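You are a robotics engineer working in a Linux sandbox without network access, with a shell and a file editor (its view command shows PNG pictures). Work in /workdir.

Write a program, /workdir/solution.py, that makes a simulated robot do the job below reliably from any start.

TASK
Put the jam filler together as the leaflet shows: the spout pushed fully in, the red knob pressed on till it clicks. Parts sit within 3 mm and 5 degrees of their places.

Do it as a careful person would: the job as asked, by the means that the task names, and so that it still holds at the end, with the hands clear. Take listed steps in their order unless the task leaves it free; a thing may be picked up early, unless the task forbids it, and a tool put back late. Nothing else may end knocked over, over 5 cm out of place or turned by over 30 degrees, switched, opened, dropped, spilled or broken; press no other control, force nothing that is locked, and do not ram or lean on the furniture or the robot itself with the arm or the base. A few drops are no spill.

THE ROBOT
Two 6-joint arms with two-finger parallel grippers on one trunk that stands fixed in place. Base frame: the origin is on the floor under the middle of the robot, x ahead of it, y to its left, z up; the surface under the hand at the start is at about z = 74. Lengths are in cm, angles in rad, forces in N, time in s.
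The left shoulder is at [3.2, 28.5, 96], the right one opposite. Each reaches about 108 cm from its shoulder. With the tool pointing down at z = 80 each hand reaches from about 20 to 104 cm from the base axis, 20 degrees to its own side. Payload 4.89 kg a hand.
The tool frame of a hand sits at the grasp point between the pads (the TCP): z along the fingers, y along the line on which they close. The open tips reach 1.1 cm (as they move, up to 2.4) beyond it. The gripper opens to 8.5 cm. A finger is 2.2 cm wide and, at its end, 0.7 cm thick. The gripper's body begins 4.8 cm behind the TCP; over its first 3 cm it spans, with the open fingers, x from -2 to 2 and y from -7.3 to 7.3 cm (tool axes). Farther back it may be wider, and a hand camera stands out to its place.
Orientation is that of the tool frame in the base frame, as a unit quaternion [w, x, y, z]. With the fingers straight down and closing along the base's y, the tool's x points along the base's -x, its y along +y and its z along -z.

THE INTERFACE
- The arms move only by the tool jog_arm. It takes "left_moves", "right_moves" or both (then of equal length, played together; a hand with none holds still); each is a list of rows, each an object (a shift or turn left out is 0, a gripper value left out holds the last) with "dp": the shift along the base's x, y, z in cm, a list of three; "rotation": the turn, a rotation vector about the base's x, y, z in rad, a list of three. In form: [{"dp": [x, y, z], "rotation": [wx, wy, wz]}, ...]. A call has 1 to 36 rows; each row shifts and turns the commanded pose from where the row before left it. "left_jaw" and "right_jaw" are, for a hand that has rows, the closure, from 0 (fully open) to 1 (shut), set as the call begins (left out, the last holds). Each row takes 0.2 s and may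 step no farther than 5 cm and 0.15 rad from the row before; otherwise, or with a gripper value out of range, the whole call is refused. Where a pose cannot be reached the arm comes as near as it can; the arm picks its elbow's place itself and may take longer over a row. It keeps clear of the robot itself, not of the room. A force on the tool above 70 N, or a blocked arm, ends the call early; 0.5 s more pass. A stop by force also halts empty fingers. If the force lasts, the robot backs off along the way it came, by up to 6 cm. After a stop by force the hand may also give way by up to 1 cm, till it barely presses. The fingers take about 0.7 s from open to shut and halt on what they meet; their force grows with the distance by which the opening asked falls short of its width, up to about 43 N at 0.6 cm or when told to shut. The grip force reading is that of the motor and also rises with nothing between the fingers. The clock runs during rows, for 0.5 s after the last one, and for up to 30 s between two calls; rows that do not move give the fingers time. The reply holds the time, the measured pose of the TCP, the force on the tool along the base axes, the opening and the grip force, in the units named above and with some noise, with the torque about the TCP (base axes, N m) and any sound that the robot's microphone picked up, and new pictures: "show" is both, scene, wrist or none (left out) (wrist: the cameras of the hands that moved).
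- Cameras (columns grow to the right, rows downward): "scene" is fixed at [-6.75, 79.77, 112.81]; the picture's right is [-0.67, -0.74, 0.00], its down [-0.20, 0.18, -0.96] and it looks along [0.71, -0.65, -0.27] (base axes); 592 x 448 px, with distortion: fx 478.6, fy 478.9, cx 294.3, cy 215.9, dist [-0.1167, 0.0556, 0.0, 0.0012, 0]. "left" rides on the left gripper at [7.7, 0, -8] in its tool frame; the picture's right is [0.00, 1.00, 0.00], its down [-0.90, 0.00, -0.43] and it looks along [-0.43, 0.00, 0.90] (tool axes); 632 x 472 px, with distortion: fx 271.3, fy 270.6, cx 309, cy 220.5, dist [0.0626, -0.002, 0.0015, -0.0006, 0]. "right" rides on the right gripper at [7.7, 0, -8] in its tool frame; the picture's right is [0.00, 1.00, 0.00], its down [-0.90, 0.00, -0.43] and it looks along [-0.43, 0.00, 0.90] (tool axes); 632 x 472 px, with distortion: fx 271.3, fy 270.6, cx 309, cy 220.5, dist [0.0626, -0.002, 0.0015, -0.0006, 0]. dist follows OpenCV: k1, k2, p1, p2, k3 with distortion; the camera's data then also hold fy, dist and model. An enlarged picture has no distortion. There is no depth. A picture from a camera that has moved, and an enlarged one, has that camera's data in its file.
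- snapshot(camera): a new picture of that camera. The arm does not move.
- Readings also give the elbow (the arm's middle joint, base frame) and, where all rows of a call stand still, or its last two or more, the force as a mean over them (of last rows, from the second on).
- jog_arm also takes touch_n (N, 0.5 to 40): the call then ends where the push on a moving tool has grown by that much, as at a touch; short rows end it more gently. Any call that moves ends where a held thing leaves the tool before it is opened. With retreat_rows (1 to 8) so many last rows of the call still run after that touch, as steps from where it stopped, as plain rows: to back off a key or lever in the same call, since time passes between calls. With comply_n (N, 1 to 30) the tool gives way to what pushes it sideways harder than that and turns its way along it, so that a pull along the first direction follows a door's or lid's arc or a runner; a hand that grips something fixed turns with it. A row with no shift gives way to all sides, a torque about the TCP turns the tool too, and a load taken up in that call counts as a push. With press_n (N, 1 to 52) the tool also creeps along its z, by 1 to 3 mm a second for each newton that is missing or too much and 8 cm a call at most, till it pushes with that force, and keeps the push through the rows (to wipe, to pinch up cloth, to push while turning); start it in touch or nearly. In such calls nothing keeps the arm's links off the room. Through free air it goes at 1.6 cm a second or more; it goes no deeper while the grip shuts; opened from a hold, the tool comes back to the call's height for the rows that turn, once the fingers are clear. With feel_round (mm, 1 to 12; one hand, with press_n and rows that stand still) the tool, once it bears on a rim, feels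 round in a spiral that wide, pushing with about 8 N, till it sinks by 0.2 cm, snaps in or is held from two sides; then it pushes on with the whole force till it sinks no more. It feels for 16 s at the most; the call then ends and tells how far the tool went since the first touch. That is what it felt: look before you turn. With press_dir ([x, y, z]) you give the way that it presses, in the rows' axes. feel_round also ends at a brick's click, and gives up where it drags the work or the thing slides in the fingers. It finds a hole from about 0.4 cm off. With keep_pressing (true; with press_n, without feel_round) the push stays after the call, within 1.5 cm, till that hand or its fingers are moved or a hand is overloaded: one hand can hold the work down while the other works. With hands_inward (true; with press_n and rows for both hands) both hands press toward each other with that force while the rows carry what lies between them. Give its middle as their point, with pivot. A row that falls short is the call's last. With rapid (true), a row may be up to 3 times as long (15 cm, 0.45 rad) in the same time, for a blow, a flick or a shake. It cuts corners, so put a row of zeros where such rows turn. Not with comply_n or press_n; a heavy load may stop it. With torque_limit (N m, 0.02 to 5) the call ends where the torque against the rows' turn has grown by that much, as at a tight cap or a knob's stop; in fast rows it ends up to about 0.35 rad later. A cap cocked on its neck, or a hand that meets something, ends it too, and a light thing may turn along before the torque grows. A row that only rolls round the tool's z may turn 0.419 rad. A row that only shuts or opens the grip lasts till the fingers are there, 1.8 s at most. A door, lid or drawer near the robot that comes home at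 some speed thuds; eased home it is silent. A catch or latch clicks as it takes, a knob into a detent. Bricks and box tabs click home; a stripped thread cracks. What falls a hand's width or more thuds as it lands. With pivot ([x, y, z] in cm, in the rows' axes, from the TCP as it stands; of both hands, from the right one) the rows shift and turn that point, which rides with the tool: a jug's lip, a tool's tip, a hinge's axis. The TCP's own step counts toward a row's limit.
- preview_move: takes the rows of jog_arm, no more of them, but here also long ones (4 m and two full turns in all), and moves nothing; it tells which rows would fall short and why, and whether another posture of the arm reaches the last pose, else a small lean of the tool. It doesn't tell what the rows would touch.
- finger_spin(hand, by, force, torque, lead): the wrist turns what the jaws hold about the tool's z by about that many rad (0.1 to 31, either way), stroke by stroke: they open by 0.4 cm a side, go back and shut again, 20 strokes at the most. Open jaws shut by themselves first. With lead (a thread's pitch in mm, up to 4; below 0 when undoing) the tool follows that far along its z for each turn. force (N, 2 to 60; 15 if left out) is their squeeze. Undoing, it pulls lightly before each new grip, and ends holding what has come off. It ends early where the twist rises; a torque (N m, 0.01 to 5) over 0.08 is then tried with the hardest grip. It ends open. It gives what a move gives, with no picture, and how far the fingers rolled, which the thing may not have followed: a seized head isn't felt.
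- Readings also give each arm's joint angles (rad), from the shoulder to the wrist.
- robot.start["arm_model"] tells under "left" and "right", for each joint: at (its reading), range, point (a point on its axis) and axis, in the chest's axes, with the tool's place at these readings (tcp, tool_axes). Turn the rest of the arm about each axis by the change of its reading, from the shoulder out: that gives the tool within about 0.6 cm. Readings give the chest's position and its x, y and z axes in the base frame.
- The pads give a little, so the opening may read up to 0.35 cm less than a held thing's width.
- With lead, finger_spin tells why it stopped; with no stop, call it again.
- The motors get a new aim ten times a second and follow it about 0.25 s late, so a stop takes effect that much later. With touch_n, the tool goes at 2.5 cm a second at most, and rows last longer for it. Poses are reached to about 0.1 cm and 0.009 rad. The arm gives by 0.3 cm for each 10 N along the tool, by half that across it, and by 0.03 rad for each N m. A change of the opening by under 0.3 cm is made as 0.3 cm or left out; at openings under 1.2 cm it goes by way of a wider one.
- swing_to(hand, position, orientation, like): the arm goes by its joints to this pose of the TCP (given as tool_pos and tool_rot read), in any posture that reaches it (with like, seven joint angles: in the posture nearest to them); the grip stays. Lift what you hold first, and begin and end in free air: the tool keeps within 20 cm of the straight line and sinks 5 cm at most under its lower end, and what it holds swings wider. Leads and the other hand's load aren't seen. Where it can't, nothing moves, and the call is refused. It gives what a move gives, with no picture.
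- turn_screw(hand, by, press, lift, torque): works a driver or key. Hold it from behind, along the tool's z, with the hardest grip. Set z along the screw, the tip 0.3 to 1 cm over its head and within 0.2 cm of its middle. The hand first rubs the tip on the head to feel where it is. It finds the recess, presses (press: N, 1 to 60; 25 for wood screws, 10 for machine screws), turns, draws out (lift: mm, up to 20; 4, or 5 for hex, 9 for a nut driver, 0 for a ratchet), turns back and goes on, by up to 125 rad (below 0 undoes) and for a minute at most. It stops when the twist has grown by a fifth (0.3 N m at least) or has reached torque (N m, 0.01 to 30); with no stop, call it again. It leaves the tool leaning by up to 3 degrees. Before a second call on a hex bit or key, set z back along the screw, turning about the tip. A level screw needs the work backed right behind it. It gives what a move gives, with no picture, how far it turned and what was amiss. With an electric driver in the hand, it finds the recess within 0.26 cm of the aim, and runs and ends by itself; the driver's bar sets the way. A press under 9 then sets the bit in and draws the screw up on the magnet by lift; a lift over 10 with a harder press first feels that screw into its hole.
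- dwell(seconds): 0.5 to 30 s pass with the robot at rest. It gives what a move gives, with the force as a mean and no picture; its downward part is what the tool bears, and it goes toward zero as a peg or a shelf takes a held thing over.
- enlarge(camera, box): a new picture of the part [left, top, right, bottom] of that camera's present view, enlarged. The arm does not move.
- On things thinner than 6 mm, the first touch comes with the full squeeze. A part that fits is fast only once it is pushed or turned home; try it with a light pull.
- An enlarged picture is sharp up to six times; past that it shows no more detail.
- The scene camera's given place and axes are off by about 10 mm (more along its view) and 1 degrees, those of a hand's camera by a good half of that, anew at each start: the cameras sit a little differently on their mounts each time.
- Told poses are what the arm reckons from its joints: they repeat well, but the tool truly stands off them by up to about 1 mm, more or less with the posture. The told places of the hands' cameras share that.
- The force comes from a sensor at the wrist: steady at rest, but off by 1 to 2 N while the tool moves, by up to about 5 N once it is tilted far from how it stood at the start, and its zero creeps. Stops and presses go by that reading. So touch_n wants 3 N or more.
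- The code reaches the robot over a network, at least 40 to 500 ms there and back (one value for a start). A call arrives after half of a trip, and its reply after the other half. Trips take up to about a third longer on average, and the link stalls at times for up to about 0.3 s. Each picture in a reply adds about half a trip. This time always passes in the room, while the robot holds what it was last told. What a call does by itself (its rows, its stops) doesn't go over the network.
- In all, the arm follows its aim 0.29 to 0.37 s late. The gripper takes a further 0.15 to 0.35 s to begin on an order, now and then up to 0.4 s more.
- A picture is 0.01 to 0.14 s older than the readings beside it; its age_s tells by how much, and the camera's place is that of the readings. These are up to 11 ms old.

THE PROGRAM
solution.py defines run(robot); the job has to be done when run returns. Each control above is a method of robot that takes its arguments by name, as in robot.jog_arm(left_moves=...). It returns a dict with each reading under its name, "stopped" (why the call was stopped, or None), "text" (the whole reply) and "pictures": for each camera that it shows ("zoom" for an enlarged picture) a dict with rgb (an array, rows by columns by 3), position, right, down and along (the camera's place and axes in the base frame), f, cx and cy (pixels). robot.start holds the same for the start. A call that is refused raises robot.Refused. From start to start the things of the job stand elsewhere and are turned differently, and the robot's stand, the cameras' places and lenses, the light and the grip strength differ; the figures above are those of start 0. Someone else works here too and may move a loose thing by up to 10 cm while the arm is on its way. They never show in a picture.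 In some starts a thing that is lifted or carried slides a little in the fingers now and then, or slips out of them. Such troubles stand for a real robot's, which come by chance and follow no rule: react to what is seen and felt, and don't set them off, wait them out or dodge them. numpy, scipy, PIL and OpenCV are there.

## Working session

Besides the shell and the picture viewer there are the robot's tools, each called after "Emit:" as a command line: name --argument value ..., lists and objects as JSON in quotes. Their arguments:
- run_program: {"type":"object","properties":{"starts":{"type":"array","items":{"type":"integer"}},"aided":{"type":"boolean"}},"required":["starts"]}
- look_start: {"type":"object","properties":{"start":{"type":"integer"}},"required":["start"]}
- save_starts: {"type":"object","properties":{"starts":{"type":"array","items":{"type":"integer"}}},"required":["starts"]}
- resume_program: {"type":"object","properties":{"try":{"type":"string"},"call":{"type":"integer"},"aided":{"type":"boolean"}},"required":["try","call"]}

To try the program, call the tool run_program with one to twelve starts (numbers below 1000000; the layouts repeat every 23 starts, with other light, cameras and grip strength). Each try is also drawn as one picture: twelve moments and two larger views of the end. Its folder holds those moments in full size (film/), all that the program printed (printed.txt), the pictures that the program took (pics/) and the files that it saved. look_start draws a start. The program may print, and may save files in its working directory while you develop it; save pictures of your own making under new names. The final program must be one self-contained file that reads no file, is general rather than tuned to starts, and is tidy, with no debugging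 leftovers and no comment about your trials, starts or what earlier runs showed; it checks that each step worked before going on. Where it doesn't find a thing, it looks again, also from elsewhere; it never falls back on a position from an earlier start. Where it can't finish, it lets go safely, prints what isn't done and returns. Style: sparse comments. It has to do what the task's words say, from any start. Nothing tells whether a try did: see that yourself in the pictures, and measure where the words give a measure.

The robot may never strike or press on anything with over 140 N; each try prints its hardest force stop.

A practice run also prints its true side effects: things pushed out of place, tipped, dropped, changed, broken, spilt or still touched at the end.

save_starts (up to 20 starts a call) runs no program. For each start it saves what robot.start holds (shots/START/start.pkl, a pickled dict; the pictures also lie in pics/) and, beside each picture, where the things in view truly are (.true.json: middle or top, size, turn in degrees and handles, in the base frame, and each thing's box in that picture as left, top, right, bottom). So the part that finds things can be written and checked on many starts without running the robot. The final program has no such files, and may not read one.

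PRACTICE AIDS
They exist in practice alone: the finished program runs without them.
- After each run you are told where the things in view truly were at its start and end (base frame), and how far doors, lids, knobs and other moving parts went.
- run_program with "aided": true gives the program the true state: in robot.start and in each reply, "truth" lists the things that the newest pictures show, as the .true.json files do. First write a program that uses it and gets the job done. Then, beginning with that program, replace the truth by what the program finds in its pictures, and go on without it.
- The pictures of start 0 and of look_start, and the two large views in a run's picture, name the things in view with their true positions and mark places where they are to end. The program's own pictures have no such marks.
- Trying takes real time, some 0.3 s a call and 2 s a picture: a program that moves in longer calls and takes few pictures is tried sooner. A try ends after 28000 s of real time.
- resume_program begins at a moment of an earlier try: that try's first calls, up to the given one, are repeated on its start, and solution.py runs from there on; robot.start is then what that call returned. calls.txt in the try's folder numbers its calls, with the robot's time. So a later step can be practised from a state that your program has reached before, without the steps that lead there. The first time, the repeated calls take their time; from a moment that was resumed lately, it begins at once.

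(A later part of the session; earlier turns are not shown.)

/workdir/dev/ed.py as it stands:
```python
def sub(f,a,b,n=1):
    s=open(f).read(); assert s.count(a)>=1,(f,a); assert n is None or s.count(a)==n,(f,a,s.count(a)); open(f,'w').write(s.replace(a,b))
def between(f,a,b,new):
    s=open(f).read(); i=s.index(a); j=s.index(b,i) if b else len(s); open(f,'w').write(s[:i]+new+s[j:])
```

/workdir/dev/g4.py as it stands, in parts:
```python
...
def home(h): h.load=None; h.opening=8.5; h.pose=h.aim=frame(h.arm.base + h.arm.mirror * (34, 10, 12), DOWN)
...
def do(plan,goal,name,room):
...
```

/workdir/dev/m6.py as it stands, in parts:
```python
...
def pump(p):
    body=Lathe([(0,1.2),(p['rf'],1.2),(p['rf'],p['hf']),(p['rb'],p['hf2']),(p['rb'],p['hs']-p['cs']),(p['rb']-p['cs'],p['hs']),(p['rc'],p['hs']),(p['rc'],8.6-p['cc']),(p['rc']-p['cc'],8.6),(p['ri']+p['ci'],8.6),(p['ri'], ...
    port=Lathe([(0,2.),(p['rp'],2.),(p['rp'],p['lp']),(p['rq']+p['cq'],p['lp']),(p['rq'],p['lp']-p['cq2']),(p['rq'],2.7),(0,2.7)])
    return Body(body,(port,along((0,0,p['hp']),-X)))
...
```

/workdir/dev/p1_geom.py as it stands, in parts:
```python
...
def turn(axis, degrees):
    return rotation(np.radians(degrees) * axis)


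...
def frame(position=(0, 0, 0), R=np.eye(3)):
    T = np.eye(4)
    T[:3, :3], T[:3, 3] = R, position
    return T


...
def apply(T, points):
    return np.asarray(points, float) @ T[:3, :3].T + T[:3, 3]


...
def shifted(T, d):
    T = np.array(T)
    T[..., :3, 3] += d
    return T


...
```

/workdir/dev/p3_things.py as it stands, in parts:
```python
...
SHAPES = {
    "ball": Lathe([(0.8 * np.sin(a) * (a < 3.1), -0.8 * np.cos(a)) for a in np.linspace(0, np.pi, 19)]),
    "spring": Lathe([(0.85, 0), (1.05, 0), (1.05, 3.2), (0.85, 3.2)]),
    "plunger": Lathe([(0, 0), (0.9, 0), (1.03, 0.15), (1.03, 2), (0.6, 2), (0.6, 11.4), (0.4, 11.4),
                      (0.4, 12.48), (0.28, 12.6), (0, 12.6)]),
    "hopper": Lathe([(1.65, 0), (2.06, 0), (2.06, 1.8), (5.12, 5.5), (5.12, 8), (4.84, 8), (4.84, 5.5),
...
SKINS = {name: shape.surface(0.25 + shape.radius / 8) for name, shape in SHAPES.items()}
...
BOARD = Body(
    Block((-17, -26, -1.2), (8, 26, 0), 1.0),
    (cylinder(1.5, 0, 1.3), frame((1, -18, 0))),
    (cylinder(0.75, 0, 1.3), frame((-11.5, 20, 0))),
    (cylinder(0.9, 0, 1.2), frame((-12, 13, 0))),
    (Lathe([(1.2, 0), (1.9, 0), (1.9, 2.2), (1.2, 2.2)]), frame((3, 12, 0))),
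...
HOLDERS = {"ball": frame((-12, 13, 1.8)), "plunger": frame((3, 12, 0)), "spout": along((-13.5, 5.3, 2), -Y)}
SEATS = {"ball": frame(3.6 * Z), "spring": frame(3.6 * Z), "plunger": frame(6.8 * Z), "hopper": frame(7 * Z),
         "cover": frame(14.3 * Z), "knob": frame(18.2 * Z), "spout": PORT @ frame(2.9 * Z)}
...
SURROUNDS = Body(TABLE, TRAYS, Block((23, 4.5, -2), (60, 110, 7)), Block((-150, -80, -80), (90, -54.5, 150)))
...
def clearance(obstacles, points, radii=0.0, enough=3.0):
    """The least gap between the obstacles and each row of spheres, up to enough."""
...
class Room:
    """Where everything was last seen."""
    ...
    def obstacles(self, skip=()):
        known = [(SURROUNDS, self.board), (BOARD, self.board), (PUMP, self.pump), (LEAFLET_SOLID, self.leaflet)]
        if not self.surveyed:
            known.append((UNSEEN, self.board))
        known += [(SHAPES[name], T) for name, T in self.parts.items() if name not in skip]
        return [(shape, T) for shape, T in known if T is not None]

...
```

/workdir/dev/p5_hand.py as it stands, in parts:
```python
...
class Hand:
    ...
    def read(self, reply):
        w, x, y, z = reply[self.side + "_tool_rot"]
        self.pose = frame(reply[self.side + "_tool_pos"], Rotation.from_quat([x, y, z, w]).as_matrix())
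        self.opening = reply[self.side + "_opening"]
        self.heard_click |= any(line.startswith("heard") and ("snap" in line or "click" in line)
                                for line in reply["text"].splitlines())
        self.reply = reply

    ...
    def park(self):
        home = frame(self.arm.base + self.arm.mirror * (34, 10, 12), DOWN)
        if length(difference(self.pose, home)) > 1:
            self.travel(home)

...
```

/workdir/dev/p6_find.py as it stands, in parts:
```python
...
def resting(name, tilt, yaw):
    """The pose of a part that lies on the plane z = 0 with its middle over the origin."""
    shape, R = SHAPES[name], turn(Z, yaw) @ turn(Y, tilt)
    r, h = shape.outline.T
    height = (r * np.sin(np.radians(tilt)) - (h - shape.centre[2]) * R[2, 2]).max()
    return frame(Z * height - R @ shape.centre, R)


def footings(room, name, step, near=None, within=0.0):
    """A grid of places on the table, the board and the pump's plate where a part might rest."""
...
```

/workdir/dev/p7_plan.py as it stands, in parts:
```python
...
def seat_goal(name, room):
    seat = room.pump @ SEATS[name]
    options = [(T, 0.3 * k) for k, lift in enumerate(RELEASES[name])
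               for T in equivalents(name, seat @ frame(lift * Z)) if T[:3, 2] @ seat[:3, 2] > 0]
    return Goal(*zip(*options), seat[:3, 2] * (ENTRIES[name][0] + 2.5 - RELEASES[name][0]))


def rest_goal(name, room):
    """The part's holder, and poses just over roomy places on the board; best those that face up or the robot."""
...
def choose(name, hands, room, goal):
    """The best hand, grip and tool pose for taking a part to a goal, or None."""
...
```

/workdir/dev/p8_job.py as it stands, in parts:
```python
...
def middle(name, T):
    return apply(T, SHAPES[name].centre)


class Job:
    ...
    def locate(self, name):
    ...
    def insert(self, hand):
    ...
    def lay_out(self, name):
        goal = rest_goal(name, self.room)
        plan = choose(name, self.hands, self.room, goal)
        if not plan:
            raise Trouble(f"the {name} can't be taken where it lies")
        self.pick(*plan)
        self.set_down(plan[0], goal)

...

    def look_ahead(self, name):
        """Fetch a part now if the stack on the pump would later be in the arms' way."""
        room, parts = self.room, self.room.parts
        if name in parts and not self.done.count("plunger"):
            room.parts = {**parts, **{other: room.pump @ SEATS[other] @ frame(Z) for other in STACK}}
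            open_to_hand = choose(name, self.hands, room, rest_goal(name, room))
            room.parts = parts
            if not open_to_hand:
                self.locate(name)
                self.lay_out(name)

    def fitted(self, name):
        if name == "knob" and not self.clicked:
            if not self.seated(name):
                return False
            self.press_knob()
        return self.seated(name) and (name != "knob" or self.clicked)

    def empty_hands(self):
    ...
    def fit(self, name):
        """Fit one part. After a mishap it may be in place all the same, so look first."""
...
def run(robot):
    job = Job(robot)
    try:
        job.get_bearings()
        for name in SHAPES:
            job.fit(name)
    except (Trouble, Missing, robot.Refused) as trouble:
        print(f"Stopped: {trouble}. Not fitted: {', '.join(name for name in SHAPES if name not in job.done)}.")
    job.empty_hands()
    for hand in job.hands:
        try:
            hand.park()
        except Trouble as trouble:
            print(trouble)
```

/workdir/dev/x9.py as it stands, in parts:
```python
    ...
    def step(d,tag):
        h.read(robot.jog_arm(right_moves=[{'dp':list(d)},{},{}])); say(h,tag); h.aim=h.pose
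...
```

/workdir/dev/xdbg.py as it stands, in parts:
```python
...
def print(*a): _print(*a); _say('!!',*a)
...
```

```bash
cd /workdir; cat dev/p6_find.py dev/p7_plan.py
```

```text
# ---------------------------------------------------------------- finding things

def channels(view):
    return np.moveaxis(cv2.GaussianBlur(view.rgb.astype(np.float32), (0, 0), 1.0), 2, 0)


def redness(view):
    r, g, b = channels(view)
    return (r - np.maximum(g, b)) / (r + 25)


def best_of(fits):
    return max(fits, key=lambda fit: fit.score, default=None)


def find_by_plate(shape, views):
    """A shape that has the pump's red plate in it."""
    seeds = []
    for view in views:
        mask = cv2.morphologyEx((redness(view) > 0.36).astype(np.uint8), cv2.MORPH_OPEN, np.ones((3, 3)))
        for contour in cv2.findContours(mask, cv2.RETR_EXTERNAL, cv2.CHAIN_APPROX_SIMPLE)[0]:
            (x, y), sides, yaw = cv2.minAreaRect(view.on_level(contour[:, 0], SURFACE + 2.7)[:, :2].astype(np.float32))
            seeds.append((np.abs(np.subtract(sides, 14.5)).sum(), x, y, (yaw + 45) % 90 - 45))
    return best_of(Fit(shape, frame((x, y, SURFACE + 1.2), turn(Z, yaw)) @ frame(1.5 * X), views,
                       freedom((1.5, 1.5, 0.5), 0, 4), points=700) for miss, x, y, yaw in sorted(seeds)[:4] if miss < 12)


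def find_leaflet(views, board):
    seeds = (board @ frame((x, 51, -1.2), turn(Z, yaw)) for x in (-7, -3, 1) for yaw in (-4, 4))
    return best_of(Fit(LEAFLET, T, views, freedom((2, 1.5, 0), 0, 4), points=600) for T in seeds)


def calibrate(shots, pump):
    """The pump's pose and how each hand's camera sits on its mount, from (hand, view) pairs."""
    hands, mark = list({hand: 0 for hand, _ in shots}), vec(0, 0, 6.5)

    def misses(x):
        T, mounts = nudged(pump, np.r_[x[:3], 0, 0, x[3]], pump[:3, 3]), x[4:].reshape(-1, 6)
        found = [(mounts / np.repeat((0.45, 0.008), 3)).ravel()]
        for hand, view, seen in sightings:
            m = mounts[hands.index(hand)]
            expected = inverse(view.told @ frame(m[:3], rotation(m[3:]))) @ T
            miss, ray = apply(expected, mark) - apply(seen, mark), unit(apply(seen, mark))
            found += [(miss - 0.85 * (miss @ ray) * ray) / 0.03, difference(expected, seen)[3:] / 0.006]
        return np.concatenate(found)

    for reach in (0.8, 0.25):
        sightings = []
        for hand, view in shots:
            view.remount(hand.camera.mount)
            fit = Fit(BARREL, pump, [view], freedom(reach, 0, 2))
            fit = Fit(BARREL, fit.T, [view], freedom(0.15, 1, 1), points=500)
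            if fit.score > 0.25:
                sightings.append((hand, view, inverse(view.T) @ fit.T))
        if len(hands) < 2 or min(sum(hand is seer for seer, _, _ in sightings) for hand in hands) < 4:
            raise Trouble("too few clear views of the pump")
        x = least_squares(misses, np.zeros(4 + 6 * len(hands)), loss="soft_l1", f_scale=2).x
        pump = nudged(pump, np.r_[x[:3], 0, 0, x[3]], pump[:3, 3])
        for hand, m in zip(hands, x[4:].reshape(-1, 6)):
            hand.camera.mount = frame(m[:3], rotation(m[3:]))
    return pump


def tint(name, view, scale):
    """How well each pixel has the part's colour, or the spring's fine lines, from 0 to 1."""
    if name == "spring":
        disc = cv2.getStructuringElement(cv2.MORPH_ELLIPSE, (2 * int(scale / 4) + 3,) * 2)
        closed, opened = (cv2.morphologyEx(cv2.GaussianBlur(view.rgb, (0, 0), 0.6), how, disc)
                          for how in (cv2.MORPH_CLOSE, cv2.MORPH_OPEN))
        ripple = (closed - opened).max(2)
        return np.clip((ripple - 1.5 * np.median(ripple)) / 25, 0, 1)
    r, g, b = channels(view)
    high, low = np.maximum(np.maximum(r, g), b), np.minimum(np.minimum(r, g), b)
    if name == "ball":
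        return np.clip(((b - r) / (b + 15) - 0.15) / 0.15, 0, 1)
    if name == "knob":
        return np.clip((redness(view) - 0.25) / 0.15, 0, 1)
    if name == "spout":
        return np.clip(((g - b) / (g + 10) - 0.42) / 0.12, 0, 1)
    if name == "cover":
        return np.clip((0.36 - (high - low) / (high + 1)) / 0.1, 0, 1) * np.clip(low / 50 - 1, 0, 1)
    return np.ones_like(r)


def resting(name, tilt, yaw):
    """The pose of a part that lies on the plane z = 0 with its middle over the origin."""
    shape, R = SHAPES[name], turn(Z, yaw) @ turn(Y, tilt)
    r, h = shape.outline.T
    height = (r * np.sin(np.radians(tilt)) - (h - shape.centre[2]) * R[2, 2]).max()
    return frame(Z * height - R @ shape.centre, R)


def footings(room, name, step, near=None, within=0.0):
    """A grid of places on the table, the board and the pump's plate where a part might rest."""
    spots = np.stack(np.meshgrid(np.arange(-22, 22, step), np.arange(-44, 40, step), 0), -1).reshape(-1, 3)
    spots = apply(room.board, spots)
    if near is not None:
        spots = spots[length((spots - near)[:, :2]) < within]
    off_board = BOARD.shapes[0][0].distance(apply(inverse(room.board), spots) - 0.1 * Z)
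    off_plate = PLATE.distance(apply(inverse(room.pump), spots) + Z)
    overhang = 0.45 * SHAPES[name].half[0]
    return np.vstack([spots[off_board > 0] - 1.2 * Z, spots[(off_board < overhang) & (off_plate > 0)],
                      spots[off_plate < overhang] + 1.5 * Z])


def match(shape, T, spots, view, field):
    """How well the picture's edges run as the shape's would, in every direction, for T shifted to each spot."""
    middle = spots.mean(0)
    eye, step = apply(inverse(shifted(T, middle)), view.eye), getattr(shape, "spacing", shape.radius) / 5
    points, tangents = shape.edges(eye, step)
    keep = ~hidden(shape, points, eye)
    points, tangents = apply(T, points[keep]), tangents[keep] @ T[:3, :3].T
    uv = view.project(points + middle)
    dx, dy = unit(view.project(points + middle + 0.01 * tangents) - uv).T
    way = np.column_stack([dy * dy - dx * dx, -2 * dx * dy])
    groups = np.maximum(way @ vec((1, 0, -1, 0), (0, 1, 0, -1)), 0) ** 2
    groups *= shares(uv, 1.3 * step * view.scale(middle))[:, None]
    groups /= groups.sum(0) + 0.5
    q = ((spots - view.eye) @ view.R).astype(np.float32)[:, None] + (points @ view.R).astype(np.float32)
    found = view.sample(field, q[..., :2] * (np.float32(view.f) / q[..., 2:]) + view.c.astype(np.float32))
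    met = found.reshape(len(spots), -1) @ (way[:, :, None] * groups[:, None]).reshape(-1, 4).astype(np.float32)
    return met.mean(1) - 0.7 * met.std(1)


def search(name, views, room, near=None, within=0.0, count=6, enough=np.inf):
    """Fits of a part at its most promising places and resting poses, best first."""
    shape = SHAPES[name]
    step, lift = min(0.6, 0.12 * shape.radius + 0.1), Z * max(shape.half.min(), 1.3 * (name == "spring"))
    spots = footings(room, name, step, near, within)
    spots = spots[clearance(room.obstacles(skip=(name,)), (spots + lift)[:, None]) > 0.45 * lift[2]]
    seen, colour, fields = np.zeros((len(views), len(spots)), bool), np.zeros(len(spots)), []
    for view, sees in zip(views, seen):
        view.screens = room.blinds(skip=(name,))
        sees[:] = view.sees(spots + lift)
        scale = view.scale(spots[sees].mean(0)) if sees.any() else 10
        fields.append(view.directions(0.55 * step * scale))
        patch = int(1 + {"spout": 3, "spring": 1.5}.get(name, 1.2) * lift[2] * scale)
        column, row = view.project(spots[sees] + lift).astype(int).T
        colour[sees] += cv2.blur(tint(name, view, scale), (patch, patch))[row, column]
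    colour /= seen.sum(0) + 0.3
    keep = colour > {"spout": 0.12, "spring": 0.25}.get(name, 0.35)
    spots, seen, colour = spots[keep], seen[:, keep], colour[keep]
    tiles = np.floor((spots[:, :2] - (0 if near is None else near[:2] - 7)) / 14) @ (1, 100)
    fits = []
    for tilts in (RESTS[name][:1], RESTS[name][1:]):
        yaws = np.arange(0, 180 if name == "spring" else 360, 15 if shape.radius > 4 else 30)
        poses = [resting(name, tilt, yaw) for tilt in tilts for yaw in (yaws if tilt % 180 else (0,))]
        if not poses or not len(spots) or any(fit.score > enough for fit in fits):
            break
        merit = np.zeros((len(poses), len(spots)))
        for tile, (view, sees, field) in itertools.product(np.unique(tiles), zip(views, seen, fields)):
            some = np.flatnonzero((tiles == tile) & sees)
            for T, row in zip(poses, merit) if len(some) else ():
                row[some] += match(LOOKS[name], T, spots[some], view, field)
        merit = merit * (1 + colour) / (seen.sum(0) + 0.7) + colour * (name == "spring")
        axes = np.array([T[:3, 2] for T in poses])
        for _ in range(min(count, 2 + len(poses))):
            i, j = np.unravel_index(merit.argmax(), merit.shape)
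            if merit[i, j] <= 0:
                break
            close = length(spots - spots[j]) < 1 + 0.2 * shape.radius
            fits.append(refit(name, shifted(poses[i], spots[j]), views, room, 0.4, 7))
            fits[-1].rank = fits[-1].score + 2 * colour[close].max() * (name == "spring")
            merit[:, close] *= 0.8
            merit[np.ix_(axes @ axes[i] > 0.85, close)] = 0
    return sorted(fits, key=lambda fit: -fit.rank)


def refit(name, T, views, room, shift, tilt):
    for view in views:
        view.screens = room.blinds(skip=(name,))
    return Fit(LOOKS[name], T, views, freedom(shift, tilt * (name != "ball"), 35 * (name == "spring"), T[:3, 2]))


def in_bore(name, view, pump):
    """Whether a look down the pump's bore shows the ball, dark against the wall, or the spring's coils."""
    seat, view.screens = pump @ SEATS[name], [(PUMP, pump)]
    far = 0.97 * unit((seat[:3, 3] - view.eye) * (1, 1, 0))
    wall = np.array([seat[:3, 3] + turn(Z, a) @ far + h * Z for a in range(-40, 41, 10) for h in np.arange(1.6, 3.2, 0.1)])

    def typical(image, points):
        points = points[view.sees(points)]
        if len(points) < 5:
            raise Trouble("there is no clear view down the bore")
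        return np.median(view.sample(image.astype(np.float32), view.project(points)[None]))

    if name == "spring":
        return typical(tint(name, view, 0.6 * view.scale(wall[0])), wall) > 0.6
    red = channels(view)[0]
    return typical(red, apply(seat, SKINS[name][SKINS[name][:, 2] > 0.4])) < 0.55 * typical(red, wall - Z)


# ---------------------------------------------------------------- choosing a grip

# Width, (height on the part, depth in the fingers) in order of liking, and leans of the tool from the axis.
GRIPS = {
    "ball": (1.6, ((0, 0.45),), (0,)),
    "spring": (2.1, ((2.3, 0.7), (2.3, 0.4), (2.3, 0.1)), (0, 10, 20, 30, 40, *range(50, 91, 5))),
    "plunger": (1.2, ((9.5, 1.3), (6.5, 1.0), (6.5, 0.4), (6.5, 0)), range(0, 91, 10)),
    "hopper": (4.12, ((0.6, 1.0), (0.6, 0.6)), range(60, 181, 10)),
    "cover": (2.6, ((2.05, 0.7), (2.1, 0.45)), range(0, 31, 10)),
    "knob": (3.6, ((1.6, 0.8), (1.6, 0.4), (1.9, 0.3)), range(0, 181, 10)),
    "spout": (2.3, ((3.4, 0.7), (3.3, 0.4)), range(40, 91, 10)),
}
SET_DOWN = {"ball": (), "spring": (0, 90), "plunger": (), "hopper": (0, 61), "cover": (0,), "knob": (0, 57, 90),
            "spout": (90,)}
SPINS = np.array([frame(R=turn(Z, a)) for a in range(0, 360, 10)])
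FLIP = frame(3.2 * Z, turn(X, 180))


class Grip:
    """A way to hold a part, with one of its points that deep in the fingers; hold is its pose in the tool frame."""

    def __init__(self, name, width, point, depth, lean, spare, price):
        self.name, self.width, self.spare = name, width, spare
        R = turn(Y, 180 - lean)
        self.hold = frame(Z * (fingertip(width) - depth) - R @ point, R)
        self.price = price + abs(lean) / 70 + 0.6 * (2 - spare)

    def fits(self):
        """Whether the fingers can come in round the part and close on it."""
        for opening, back in [(0.5, 0)] + [(self.spare, back) for back in (0, 1, 2, 4)]:
            _, points, radii = gripper(round(self.width + opening, 1))
            if (SHAPES[self.name].distance(apply(inverse(self.hold), points - back * Z)) - radii).min() < -0.05:
                return False
        return True


@functools.lru_cache(None)
def grips(name):
    width, places, leans = GRIPS[name]
    found = [Grip(name, width, height * Z, depth, sign * lean, spare, 0.4 * k)
             for k, (height, depth) in enumerate(places) for lean in leans for sign in (1, -1)[:1 + (lean > 0)]
             for spare in (2, 1)]
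    if name == "hopper":
        found += [Grip(name, 0.4, vec(0, side, 8), 2 - abs(lean) / 65, lean, spare, 0)
                  for lean in range(-50, 51, 10) for side in (4.93, -4.93) for spare in (2, 1.2)]
    return sorted((grip for grip in found if grip.fits()), key=lambda grip: grip.price)


def equivalents(name, T):
    """The poses in which a part looks the same as at T."""
    if name == "ball":
        return np.array([frame(T[:3, 3]) @ spin @ frame(R=turn(Y, lean)) for lean in (0, 15, -15, 30, -30)
                         for spin in SPINS])
    return np.vstack([along(end[:3, 3], end[:3, 2]) @ SPINS for end in [T] + [T @ FLIP] * (name == "spring")])


def rate(hand, name, T, width, spare, way):
    """A price for each tool pose, to be passed along way with the part and along the fingers without."""
    q, ok = hand.arm.joints(T)
    gap = np.where(ok, 3.0, -1.0)
    poses = [(shifted(T, share * way), width) for share in (0, 0.25, 0.6, 1)]
    poses += [(shifted(T, -back * T[:, :3, 2]), width + spare) for back in spare * RUN_UP * vec(0, 0.25, 0.6, 1)]
    strain = Arm.strain(q)
    for some, opening in poses:
        live = np.flatnonzero(gap > 0.07)
        if len(live):
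            gap[live] = np.minimum(gap[live], hand.gaps(some[live], opening, (name,), alone=True))
            strain[live] = np.maximum(strain[live], Arm.strain(hand.arm.joints(some[live])[0]))
    price = strain + np.maximum(0.6 - gap, 0) + 0.8 * (1 + T[:, 2, 2]) + 0.05 * np.abs(q[:, 5])
    return np.where(gap > 0.07, price, np.inf)


class Goal:
    """Poses for a part, each with a price, and the straight way by which it leaves them."""

    def __init__(self, poses, prices, way):
        self.poses, self.prices, self.way = np.array(poses), np.array(prices), way

    def ranked(self, hand, name, hold, width, spare=RELEASE_SPARE):
        """The tool poses and their prices, cheapest first."""
        T = self.poses @ inverse(frame(hold[:3, 3], bases(hold[:3, 2], np.cross(Y, hold[:3, 2]))))
        price = rate(hand, name, T, width, spare, self.way) + self.prices
        return T[price.argsort()], np.sort(price)

    def approach(self, hand):
        """Carry the load to where its straight way begins; gives the tool pose at the way's end."""
        poses, prices = self.ranked(hand, hand.load, hand.hold, hand.width)
        for T in poses[prices < np.inf][:12:2]:
            legs = hand.route(shifted(T, self.way), 300)
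            if legs:
                hand.travel(shifted(T, self.way), legs)
                return T
        raise Trouble(f"no clear way for the {hand.load}")


def seat_goal(name, room):
    seat = room.pump @ SEATS[name]
    options = [(T, 0.3 * k) for k, lift in enumerate(RELEASES[name])
               for T in equivalents(name, seat @ frame(lift * Z)) if T[:3, 2] @ seat[:3, 2] > 0]
    return Goal(*zip(*options), seat[:3, 2] * (ENTRIES[name][0] + 2.5 - RELEASES[name][0]))


def rest_goal(name, room):
    """The part's holder, and poses just over roomy places on the board; best those that face up or the robot."""
    options = [(T, 0.0) for T in equivalents(name, room.board @ HOLDERS[name])] if name in HOLDERS else []
    grid = Block((-13, -22, 0), (4, 22, 0)).grid(2.0)
    spots, edge = apply(room.board, grid), ((12.5, 26) - np.abs(grid[:, :2] + (4.5, 0))).min(1)
    others = [(Body(*BOARD.shapes[1:]), room.board)]
    others += [(shape, T) for shape, T in room.obstacles(skip=(name,)) if shape not in (BOARD, SURROUNDS)]
    for tilt, yaw in itertools.product(SET_DOWN[name], range(0, 360, 20)):
        T = resting(name, tilt, yaw)
        free = clearance(others, apply(T, SKINS[name][::3]) + spots[:, None], enough=5.0)
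        free = np.minimum(free, edge - 0.5 * SHAPES[name].radius) + 0.3 * RNG.random(len(free))
        for _ in range(3):
            if free.max() > 1.3:
                price = angle(T[:3, 2], vec(-0.4, 0, 1)) / 25 + (5 - free.max()) / 4
                options += [(shifted(T, spots[free.argmax()] + 0.25 * Z) @ spin, price) for spin in SPINS[::18]]
            free[length(spots - spots[free.argmax()]) < 7] = 0
    if not options:
        raise Trouble(f"no room to set the {name} down")
    return Goal(*zip(*options), 4 * Z)


def choose(name, hands, room, goal):
    """The best hand, grip and tool pose for taking a part to a goal, or None."""
    poses, lift = equivalents(name, room.parts[name]), room.way_out(name, room.parts[name])
    source, best, cheapest = Goal(poses, np.zeros(len(poses)), lift), None, np.inf
    for grip in grips(name):
        if grip.price + goal.prices.min() + 0.2 > cheapest:
            break
        for hand in hands:
            T, prices = source.ranked(hand, name, grip.hold, grip.width, grip.spare)
            if prices[0] + grip.price < cheapest:
                price = prices[0] + grip.price + goal.ranked(hand, name, grip.hold, grip.width)[1][0]
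                if price < cheapest:
                    best, cheapest = (hand, grip, T[0]), price
    return best
```

```bash
cd /workdir; cat dev/xdbg.py dev/g4.py dev/g6.py dev/lg.py dev/build.sh
```

```text
import time as _time, pickle as _pickle
_NAMES={'ball':'valve ball','spring':'return spring','plunger':'plunger','hopper':'jam hopper','cover':'hopper cover','knob':'palm knob','spout':'filling spout'}
_S=dict(truth={},n=0,t0=_time.time(),log=[],fits=[],job=None,t=0)
np.set_printoptions(suppress=True,linewidth=200,precision=2)
def _r(x,n=2): return np.round(np.array(x,float),n).tolist()
_print=print
def _say(*a):
    with open('dbg.txt','a') as f: _print(f"[{_S['n']} {_S['t']:.0f}s]",*a,file=f)
def print(*a): _print(*a); _say('!!',*a)
def _err(name,T):
    t=_S['truth'].get(_NAMES[name])
    if not t: return ''
    return f"err{_r(middle(name,T)-t['centre'])} tilt {angle(T[:3,2],Z):.0f}/{t['tilt']}"
class _Tap:
    def __init__(s,r): s.r=r; s.start=r.start; s.Refused=r.Refused
    def __getattr__(s,k):
        def f(**a):
            out=getattr(s.r,k)(**a); _S['n']+=1; _S['t']=out.get('time_s',_S['t'])
            for t in out.get('truth') or []: _S['truth'][t['name']]=t
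            h=[l for l in out['text'].splitlines() if l.startswith(('heard','the ','hardest'))]
            if k=='jog_arm':
                sd='left' if 'left_moves' in a else 'right'
                if out['stopped'] or h: _say('   jog',sd,'F',out[sd+'_ft_force'],'open',out[sd+'_opening'],(out['stopped'] or '').replace('the force on the tool changed by as much as was asked','touch').split(';')[0][:110],h)
            return out
        return f
_Fit=Fit
class Fit(_Fit):
    def __init__(s,*a,**k): _Fit.__init__(s,*a,**k); _S['fits'].append(s)
def _overlay(tag,views,items):
    ims=[]
    for v in views:
        im=v.rgb.copy(); keep=v.screens
        for (sh,T),col in zip(items,((0,255,0),(255,0,255),(0,255,255))):
            v.screens=[x for x in keep if x[0] is not sh and sh is not BARREL]
            for a in v.outline(sh,T,7/v.scale(T[:3,3]))[1]: cv2.circle(im,(int(a[0]*16),int(a[1]*16)),12,col,-1,cv2.LINE_AA,4)
        v.screens=keep
        ims.append(cv2.resize(im,(632,472)))
    cv2.imwrite(f"o{_S['n']:03d}_{tag}.jpg",np.hstack(ims)[...,::-1])
def _wrap(cls,name,after,before=None):
    f=getattr(cls,name)
    def g(*a,**k):
        if before: before(*a,**k)
        n=len(_S['fits']); out=f(*a,**k); after(out,_S['fits'][n:],*a,**k); return out
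    setattr(cls,name,g)
def _best(fits,name): return best_of(f for f in fits if f.shape is LOOKS[name])
def _insp(out,fits,job,name,T):
    f=best_of(fits); _say('inspect',name,out is not None,_r(f.scores),'skew',_r(f.moved[-1]*.07),_r(f.centre-job.room.board[:3,3],1),_r(f.T[:3,2]),_err(name,f.T),'alt',_r(max([g.score for g in fits if angle(g.T[:3,2],f.T[:3,2])>30],default=0)))
    if f.views: _overlay('inspect_'+name,f.views,[(LOOKS[name],f.T)])
    if f.views and (name in('knob','spring') or out is None or f.score<.45): _dump('inspect_'+name,job,f.views,T=T,fit=f.T)
_wrap(Job,'inspect',_insp)
def _watch(out,fits,job,hand,*a):
    _S['watch']=out; _say('  watch',[(_r(f.score),f.count,_r((f.T-job.room.pump)[:3,3])) for f in fits[:2]],'other' if hand.other.facing is not None else '')
_wrap(Job,'register',_watch,lambda job,hand,views:_S.update(watch=views))
def _dump(tag,job,views,**k):
    r=job.room; _pickle.dump(dict(views=[(cv2.imencode('.png',v.rgb)[1],v.f,v.c,v.T) for v in views],hands=[(h.pose,h.opening) for h in job.hands],board=r.board,pump=r.pump,leaflet=r.leaflet,parts=r.parts,truth=_S['truth'],**k),open(f"d{_S['n']:03d}_{tag}.pkl",'wb'))
def _stock(out,fits,job,views,wanted=None):
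    _say('stock',{n:(_r(middle(n,T)-job.room.board[:3,3],1),round(angle(T[:3,2],Z))) for n,T in job.room.parts.items() if n not in job.done})
    _say('  likely',{n:_r(max([f.score for f in fits if f.shape is LOOKS[n] and length(f.centre-middle(n,T))<.01],default=0)) for n,T in job.room.parts.items() if n not in job.done})
    for v in views: v.screens=[]
    _overlay('stock',views,[(Body(*[(SHAPES[n],T) for n,T in job.room.parts.items()]),np.eye(4)),(STAND,job.room.pump)])
_wrap(Job,'take_stock',_stock)
def _scene(out,fits,job):
    a,b=best_of(fits[:6]),best_of(fits[6:12]); _say('scene',_r([f.score for f in fits]),_r(difference(job.scene.mount,np.eye(4)),3),'pump',_r(job.room.pump[:3,3]))
    _overlay('scene',a.views,[(a.shape,a.T)])
_wrap(Job,'calibrate_scene',_scene)
def _pick0(job,hand,g,T):
    a=g.hold[:3,2]; _say(f"plan {g.name}:{hand.side} w{g.width} th{np.degrees(np.arctan2(a[0],-a[2])):.0f} sp{g.spare:.0f} p{g.price:.1f} z{_r(T[:3,2],1)}")
def _pick(out,fits,job,hand,g,T):
    f=best_of(fits); _say('picked',_r(f.score),'moved',_r(f.freedom[:3]@f.moved[:-1]),'open',hand.opening,hand.reply[hand.side+'_gripper_force']); _overlay('pick_'+g.name,f.views,[(LOOKS[g.name],f.T)])
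_wrap(Job,'pick',_pick,_pick0)
def _sight0(job,hand,*a): _S['hold']=hand.hold
def _sight(out,fits,job,hand,entry,closely):
    name=hand.load; f=min((f for f in fits if f.shape is LOOKS[name]),key=lambda f:np.abs(f.T-hand.pose@hand.hold).sum()); d=difference(hand.hold,_S['hold'])
    _say('aligned',name,_r(f.scores),'dhold',_r(d[:3]),_r(angle(hand.hold[:3,2],_S['hold'][:3,2]),1),_err(name,f.T),'close' if closely else 'far')
    _overlay('align_'+name,f.views,[(LOOKS[name],f.T),(BARREL,job.room.pump)])
_wrap(Job,'sight_load',_sight,_sight0)
_wrap(Job,'push',lambda out,fits,job,hand,e,r:_say('pushed',out,'release',r,'at',_r((hand.pose@hand.hold-job.lead_in(hand.load,0))[:3,3]),'F',hand.reply[hand.side+'_ft_force']),lambda job,hand,e,r:_say('  ready off',_r((hand.pose@hand.hold-job.lead_in(hand.load,e+.8))[:3,3])))
def _seated(out,fits,job,name):
    f=_best(fits,name); seat=job.room.pump@SEATS[name]
    if name in('ball','spring'):
        v=_S['watch'][0]; _pickle.dump((v.rgb,v.f,v.c,v.T,job.room.pump),open(f"bore_{name}_{_S['n']}.pkl",'wb')); _overlay('seated_'+name,[v],[]); _say('seated',name,out,_err(name,seat))
    else:
        _say('seated',name,out,_r(f.scores),_r(f.centre-middle(name,seat)),_r(angle(f.T[:3,2],seat[:3,2]),1),_err(name,f.T)); _overlay('seated_'+name,f.views,[(LOOKS[name],f.T)])
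_wrap(Job,'seated',_seated)
_wrap(Job,'press_knob',lambda out,fits,job:_say('pressed',job.clicked))
_wrap(Job,'set_down',lambda out,fits,job,*a:_say('set down'))
_jog=Hand.jog
def _jog2(self,poses=(),*a,**k):
    out=_jog(self,poses,*a,**k)
    if len(poses) and not out:
        e=difference(self.pose,poses[-1])
        if length(e[:3])>.13 or length(e[3:])>.012: _say('   miss',self.side,_r(e[:3]),_r(e[3:],3),len(poses),k)
    return out
Hand.jog=_jog2
class Trouble(Trouble):
    def __init__(s,*a):
        Exception.__init__(s,*a)
        if _S['fits'] and _S['fits'][-1].views: f=_S['fits'][-1]; _overlay('trouble',f.views,[(f.shape,f.T)]); _say('  last fit',_r(f.scores))
class PumpMoved(Trouble): pass
_run=run
def run(robot):
    _run(_Tap(robot)); _say('end')
exec(open('/workdir/dev/g1.py').read().split("def show")[0])
LEGS=[]
def home(h): h.load=None; h.opening=8.5; h.pose=h.aim=frame(h.arm.base + h.arm.mirror * (34, 10, 12), DOWN)
def travel(self,goal,path=None):
    path=self.route(goal) if path is None else path
    if path is None: raise Trouble('no route')
    T=np.vstack(path); assert np.abs(T[0]-self.aim).max()<.02 and np.abs(T[-1]-goal).max()<1e-4 and np.abs(np.diff(T,axis=0)).max()<4,(np.abs(T[0]-self.aim).max(),np.abs(T[-1]-goal).max(),np.abs(np.diff(T,axis=0)).max())
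    LEGS.append(len(path))
    self.pose=self.aim=goal
Hand.travel=travel
def do(plan,goal,name,room):
    h,g,T=plan; a=g.hold[:3,2]; s=f"{name}:{h.side[0]} w{g.width} th{np.degrees(np.arctan2(a[0],-a[2])):.0f} sp{g.spare:.0f} p{g.price:.1f}"
    try:
        h.opening=g.width+g.spare; h.travel(shifted(T,-g.spare*RUN_UP*T[:3,2]))
        way=room.way_out(name,room.parts[name]); del room.parts[name]; h.pose=h.aim=shifted(T,way); h.load,h.hold,h.width,h.opening=name,g.hold,g.width,g.width
        P=goal.approach(h); room.parts[name]=P@g.hold; h.load=None; h.pose=h.aim=shifted(P,-3.6*P[:3,2]); h.opening+=1.2
        if goal.way[2]!=4: room.parts[name]=room.pump@SEATS[name]
        h.travel(frame(h.arm.base + h.arm.mirror * (34, 10, 12), DOWN))
    except Trouble as e: s+=' FAIL '+str(e)
    home(h); return s
for d in sys.argv[1:]:
    room=true_room(d); L,R=Hand(Rb,'left',room),Hand(Rb,'right',room); L.other,R.other=R,L; home(L); home(R)
    out=[]; t0=time.time()
    for name in SHAPES:
        for k in range(3):
            goal=seat_goal(name,room); plan=choose(name,(L,R),room,goal)
            if plan:
                s=do(plan,goal,name,room); out+=[s]*(plan[1].price>.9 or 'FAIL' in s or k>0); break
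            goal=rest_goal(name,room); plan=choose(name,(L,R),room,goal)
            if not plan: out.append(name+' NONE'); break
            out.append('REGRASP '+do(plan,goal,name,room))
        room.parts[name]=room.pump@SEATS[name]
    print(int(d.split('start')[1])%23,f'{time.time()-t0:.0f}s',''.join(map(str,LEGS[-21:])),' | '.join(out),flush=True)
exec(open('/workdir/dev/g4.py').read().split("for d in sys.argv")[0])
rng=np.random.default_rng(int(sys.argv[1]))
for it in range(int(sys.argv[2])):
    room=Room(); room.surveyed=True
    room.board=room.pump=frame((rng.choice((76,81,86)),rng.choice((-6,-11,-16)),75.2)); room.leaflet=room.board@frame((rng.uniform(-8,1),51,-1.2),turn(Z,rng.uniform(-7,7)))
    name,tilt=[('knob',0),('knob',137),('knob',137),('knob',90),('hopper',0),('hopper',61),('hopper',61),('cover',0),('spring',0),('spring',90),('spout',90),('plunger',88),('ball',0),('hopper',180),('knob',180),('cover',160)][it%16]
    names=list(SHAPES); k=names.index(name)
    for n in names[:k]: room.parts[n]=room.pump@SEATS[n]
    for n in names[k+1:]:
        if n in HOLDERS: room.parts[n]=room.board@HOLDERS[n]
    spots=footings(room,name,1.0); rel=spots-room.board[:3,3]; spots=spots[(rel[:,0]>-15)&(rel[:,0]<15)&(rel[:,1]>-30)&(rel[:,1]<29)&(rel[:,2]<.5)]
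    while True:
        T=shifted(resting(name,tilt,rng.uniform(0,360)),spots[rng.integers(len(spots))])
        if clearance(room.obstacles(),(apply(T,SKINS[name])+.25*Z)[None])[0]>.2 and clearance([o for o in room.obstacles() if o[0] not in (BOARD,SURROUNDS)],apply(T,SKINS[name])[None])[0]>1: break
    room.parts[name]=T; L,R=Hand(Rb,'left',room),Hand(Rb,'right',room); L.other,R.other=R,L; home(L); home(R)
    out=[]; t0=time.time(); ok=False
    for k in range(3):
        goal=seat_goal(name,room); plan=choose(name,(L,R),room,goal)
        if plan: s=do(plan,goal,name,room); out.append(s); ok='FAIL' not in s; break
        goal=rest_goal(name,room); plan=choose(name,(L,R),room,goal)
        if not plan: out.append('NONE'); break
        out.append('RE '+do(plan,goal,name,room))
        if 'FAIL' in out[-1]: break
    print('ok ' if ok else 'BAD',name,tilt,room.board[:2,3],(middle(name,T)-room.board[:3,3]).round(0),T[:3,2].round(1),f'{time.time()-t0:.0f}s',' | '.join(out),flush=True)
import sys,re,os,glob
# lg.py rundir... : only the unusual lines
for d in sys.argv[1:]:
    f=d+'/dbg.txt' if os.path.exists(d+'/dbg.txt') else d+'/printed.txt'
    print('==',d.split('/')[-1]); out=[]
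    for l in open(f):
        l=l.rstrip()
        if not l.strip(): continue
        nums=lambda key:[float(x) for x in re.search(key+r' ?\[([^\]]*)\]',l).group(1).split(',') if x.strip()]
        big=lambda key,t: key+'[' in l.replace(key+' [',key+'[') and max(map(abs,nums(key)))>t
        if 'watch' in l or ' scene' in l or 'likely' in l or ('ready' in l and not big('off',.13)): continue
        if ' stock' in l: l=l[:l.index('stock')+5]+' '+','.join(re.findall(r"'(\w+)'",l))
        elif 'inspect' in l and 'True' in l:
            if min(nums('True'))>(.17 if 'spring' in l else .4) and not big('err',.35): continue
        elif 'seated' in l and 'True' in l: continue
        elif 'plan' in l:
            if re.search(r'p0\.[0-3]|hopper.*th-40|spout.*th60',l): continue
        elif 'picked' in l:
            if float(l.split('picked')[1].split()[0])>.22 and not big('moved',.35): continue
        elif 'aligned' in l:
            if min(nums('aligned \w+'))>(.17 if 'spring' in l else .35) and not big('err',.25) and not big('dhold',.35): continue
        elif 'pushed True' in l or 'pressed True' in l: continue
        elif ' miss ' in l:
            if 'touch_n' in l or not big(r'miss \w+'.replace(r'\w+','left' if 'left' in l else 'right'),.25): continue
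        elif ' jog ' in l and ('snap' in l or re.search(r'row (1[5-9]|[23]\d).*touch',l)): continue
        print(l.replace('stopped in ','').replace(', ',',')[:170])
#!/bin/sh
cd /workdir/dev; cat p[0-9]_*.py "$@" > ../solution.py; python3 -m py_compile ../solution.py
```

```bash
cd /workdir/dev; cat > /tmp/e1.py <<'EOF'
import sys; sys.path.insert(0,'/workdir/dev')
from ed import *
f='/workdir/dev/p8_job.py'
s=open(f).read()
a=s.index('    def look_ahead(self, name):'); b=s.index('    def fitted(self, name):')
s=s[:a]+'''    def look_ahead(self, name):
        """Lay a part within reach now if the stack on the pump would later be in the arms' way."""
        room, parts = self.room, self.room.parts
        if name not in parts:
            return
        try:
            goal = rest_goal(name, room)
            room.parts = {**parts, **{other: room.pump @ SEATS[other] for other in ("plunger", "hopper", "cover")}}
            plan = choose(name, self.hands, room, goal)
            room.parts = parts
            if not plan:
                self.locate(name)
                self.lay_out(name)
        except Trouble as trouble:
            print(trouble)
            self.empty_hands()

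'''+s[b:]
s=s.replace('''        for name in SHAPES:
            job.fit(name)
''','''        for name in SHAPES:
            if name == "plunger":
                job.look_ahead("knob")
            job.fit(name)
''')
s=s.replace('''    job.empty_hands()
    for hand in job.hands:
        try:
            hand.park()
        except Trouble as trouble:
            print(trouble)
''','''    for step in (job.empty_hands, job.left.park, job.right.park):
        try:
            step()
        except (Trouble, robot.Refused) as trouble:
            print(trouble)
''')
open(f,'w').write(s)
EOF
python3 /tmp/e1.py; cd /workdir; dev/build.sh xdbg.py; cat dev/g1.py | head -30; ls -d runs/017* runs/018* > /tmp/l; wc -l /tmp/l
```

```text
exec(open('/workdir/dev/off.py').read())
import time
st=pickle.load(open('/workdir/shots/0/start.pkl','rb'))
class Rb: start=st
def true_room(d):
    fn=d+'/room.pkl'
    room,truth,vs,sv=load_survey(d)
    if os.path.exists(fn): room.leaflet,room.parts=pickle.load(open(fn,'rb')); return room
    room.leaflet=find_leaflet(vs[2:]+sv[:1],room.board).T
    for k in HOLDERS: room.parts[k]=room.board@HOLDERS[k]
    for k in ('cover','knob','hopper','spring'):
        t=truth[NAMES[k]]; c=np.array(t['centre'])
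        if t['tilt']<3: room.parts[k]=along(c-SHAPES[k].centre,Z)
        else:
            fs=[f for f in search(k,vs,room,c,2) if abs(angle(f.T[:3,2],Z)-t['tilt'])<20]
            a=fs[0].T[:3,2]; a=unit(a*(1,1,0))*np.sin(np.radians(t['tilt']))+Z*np.cos(np.radians(t['tilt']))
            room.parts[k]=along(c-a*SHAPES[k].centre[2],a)
    pickle.dump((room.leaflet,room.parts),open(fn,'wb')); return room
def show(plan,goal,name):
    h,g,T=plan; P,price,_=goal.best(h,name,g.hold,g.width)
    a=g.hold[:3,2]
    return f"{name}:{h.side[0]} w{g.width} th{np.degrees(np.arctan2(a[0],-a[2])):.0f} sp{g.spare:.0f} p{g.price:.1f} pick{angle(T[:3,2],-Z):.0f} place{angle(P[:3,2],-Z):.0f}/{price:.1f}"
if __name__=='__main__':
  for d in sys.argv[1:]:
    room=true_room(d); L,R=Hand(Rb,'left',room),Hand(Rb,'right',room); L.other,R.other=R,L
    out=[]
    for name in SHAPES:
        t0=time.time(); goal=seat_goal(name,room); plan=choose(name,(L,R),room,goal)
        if plan: out+=[show(plan,goal,name)+f' {time.time()-t0:.0f}s']*(plan[1].price>.5 or d[-2:]=='t1')
        else:
17 /tmp/l
```

```bash
cd /workdir; cat > dev/g7.py <<'EOF'
exec(open('/workdir/dev/g4.py').read().split("for d in sys.argv")[0])
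rng=np.random.default_rng(int(sys.argv[1]))
for it in range(int(sys.argv[2])):
    room=Room(); room.surveyed=True
    room.board=room.pump=frame((rng.choice((76,81,86)),rng.choice((-6,-11,-16)),75.2)); room.leaflet=room.board@frame((rng.uniform(-8,1),51,-1.2),turn(Z,rng.uniform(-7,7)))
    name='knob'; tilt=(0,137)[it%2]
    for n in ('ball','spring'): room.parts[n]=room.pump@SEATS[n]
    for n in ('plunger','spout'): room.parts[n]=room.board@HOLDERS[n]
    spots=footings(room,name,1.0); rel=spots-room.board[:3,3]; spots=spots[(rel[:,0]>7)&(rel[:,0]<15)&(rel[:,1]>-10)&(rel[:,1]<29)&(rel[:,2]<.5)]
    while True:
        T=shifted(resting(name,tilt,rng.uniform(0,360)),spots[rng.integers(len(spots))])
        if clearance(room.obstacles(),(apply(T,SKINS[name])+.25*Z)[None])[0]>.2 and clearance([o for o in room.obstacles() if o[0] not in (BOARD,SURROUNDS)],apply(T,SKINS[name])[None])[0]>1: break
    room.parts[name]=T; L,R=Hand(Rb,'left',room),Hand(Rb,'right',room); L.other,R.other=R,L; home(L); home(R)
    out=[]; t0=time.time(); ok=False
    stack={o:room.pump@SEATS[o] for o in ('plunger','hopper','cover')}
    parts=room.parts; goal=rest_goal(name,room); room.parts={**parts,**stack}; plan=choose(name,(L,R),room,goal); room.parts=parts
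    if not plan:
        plan=choose(name,(L,R),room,goal); out.append('AHEAD '+(do(plan,goal,name,room) if plan else 'NONE')+str((middle(name,room.parts.get(name,T))-room.board[:3,3]).round(0)))
    room.parts.update(stack); room.parts.setdefault(name,T)
    for k in range(3):
        goal=seat_goal(name,room); plan=choose(name,(L,R),room,goal)
        if plan: s=do(plan,goal,name,room); out.append(s); ok='FAIL' not in s; break
        goal=rest_goal(name,room); plan=choose(name,(L,R),room,goal)
        if not plan: out.append('NONE'); break
        out.append('RE '+do(plan,goal,name,room))
        if 'FAIL' in out[-1]: break
    print('ok ' if ok else 'BAD',name,tilt,room.board[:2,3],(middle(name,T)-room.board[:3,3]).round(0),T[:3,2].round(1),f'{time.time()-t0:.0f}s',' | '.join(out),flush=True)
EOF
(timeout 560 python3 -W ignore dev/g7.py 1 24 > /tmp/g7.txt 2>&1 &) ; timeout 560 python3 -W ignore dev/g4.py $(cat /tmp/l); sleep 5; cat /tmp/g7.txt
```

```text
1 20s 111121121121122131111 
10 26s 111121122121122331111 knob:r w3.6 th10 sp2 p0.9
3 30s 111231122121122121111 spring:r w2.1 th70 sp2 p1.4
6 18s 111111121121122121111 
7 17s 111231121121132111111 
8 19s 111131122133132321111 hopper:r w4.12 th80 sp2 p1.1
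2 12s 111121121122122221111 hopper:r w4.12 th80 sp2 p1.5
11 11s 111121122121122221111 
12 31s 121122122121141121111 hopper:r w4.12 th80 sp2 p1.5 | REGRASP knob:r w3.6 th150 sp2 p2.5 | knob:r w3.6 th-30 sp2 p0.4
13 13s 111121122121121121111 
14 16s 111221122121122121111 
15 20s 111131122122121121111 spring:r w2.1 th75 sp2 p1.9 | hopper:r w4.12 th80 sp2 p1.1
16 34s 111122121122331121111 REGRASP knob:r w3.6 th130 sp2 p1.9 | knob:l w3.6 th-30 sp2 p0.4
17 44s 121122132132131121111 hopper:r w4.12 th80 sp2 p1.5 | REGRASP knob:r w3.6 th150 sp2 p2.1 | knob:r w3.6 th-30 sp2 p0.4
19 15s 111121122121122121111 
20 10s 111111121121122121111 
22 11s 111121121121122121111 
ok  knob 0 [ 81. -11.] [13.  4.  0.] [0. 0. 1.] 14s knob:r w3.6 th-10 sp2 p0.1
ok  knob 137 [ 76. -16.] [ 8. -9.  2.] [ 0.7  0.1 -0.7] 60s RE knob:r w3.6 th-120 sp2 p1.7 | knob:r w3.6 th70 sp2 p1.0
ok  knob 0 [ 86. -16.] [14. 14.  0.] [0. 0. 1.] 13s AHEAD knob:r w3.6 th-30 sp2 p0.4[-2. 20.  2.] | knob:r w3.6 th10 sp2 p0.1
ok  knob 137 [ 76. -11.] [10. 13.  1.] [ 0.2  0.7 -0.7] 26s RE knob:r w3.6 th140 sp2 p2.4 | knob:l w3.6 th-30 sp2 p0.4
ok  knob 0 [76. -6.] [10. 24.  0.] [0. 0. 1.] 7s knob:r w3.6 th50 sp2 p0.7
BAD knob 137 [ 86. -16.] [10. 23.  1.] [-0.1  0.7 -0.7] 10s AHEAD NONE[10. 23.  1.] | NONE
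ok  knob 0 [76. -6.] [ 8. 19.  2.] [0. 0. 1.] 7s knob:r w3.6 th-20 sp2 p0.3
ok  knob 137 [ 81. -16.] [14. 22.  1.] [ 0.7  0.2 -0.7] 12s AHEAD knob:r w3.6 th150 sp1 p3.1[-11. -14.   2.] | knob:r w3.6 th-40 sp2 p0.6
ok  knob 0 [ 81. -16.] [11. 11.  0.] [0. 0. 1.] 6s knob:r w3.6 th10 sp2 p0.9
ok  knob 137 [ 76. -11.] [14. 20.  1.] [-0.7 -0.  -0.7] 13s AHEAD knob:r w3.6 th100 sp2 p1.4[ -9. -18.   2.] | knob:r w3.6 th0 sp2 p0.0
ok  knob 0 [ 81. -16.] [11. 24.  0.] [0. 0. 1.] 11s knob:r w3.6 th50 sp2 p0.7
BAD knob 137 [ 86. -16.] [10. 12.  1.] [ 0.2  0.6 -0.7] 15s AHEAD NONE[10. 12.  1.] | NONE
ok  knob 0 [76. -6.] [12. 28.  0.] [0. 0. 1.] 10s knob:l w3.6 th-30 sp1 p1.4
BAD knob 137 [81. -6.] [10.  9.  1.] [-0.1 -0.7 -0.7] 15s AHEAD NONE[10.  9.  1.] | NONE
ok  knob 0 [ 86. -16.] [11.  3.  0.] [0. 0. 1.] 10s AHEAD knob:r w3.6 th-20 sp2 p0.3[-4. 18.  2.] | knob:r w3.6 th0 sp2 p0.0
BAD knob 137 [ 86. -16.] [10. 26.  1.] [ 0.5 -0.4 -0.7] 13s AHEAD NONE[10. 26.  1.] | NONE
ok  knob 0 [ 81. -11.] [12. 11.  0.] [0. 0. 1.] 36s knob:r w3.6 th60 sp1 p2.3
BAD knob 137 [86. -6.] [10. 20.  1.] [ 0.2  0.7 -0.7] 13s AHEAD NONE[10. 20.  1.] | NONE
ok  knob 0 [ 86. -16.] [11. -3.  0.] [0. 0. 1.] 10s knob:r w3.6 th-20 sp2 p1.1
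ok  knob 137 [ 81. -16.] [12.  2.  1.] [-0.6  0.3 -0.7] 22s RE knob:r w3.6 th-130 sp2 p1.9 | knob:r w3.6 th-30 sp2 p0.4
ok  knob 0 [81. -6.] [11. 13.  0.] [0. 0. 1.] 6s knob:l w3.6 th-30 sp2 p0.4
ok  knob 137 [81. -6.] [ 8. 17.  2.] [-0.4  0.6 -0.7] 23s knob:l w3.6 th-90 sp2 p1.7
```

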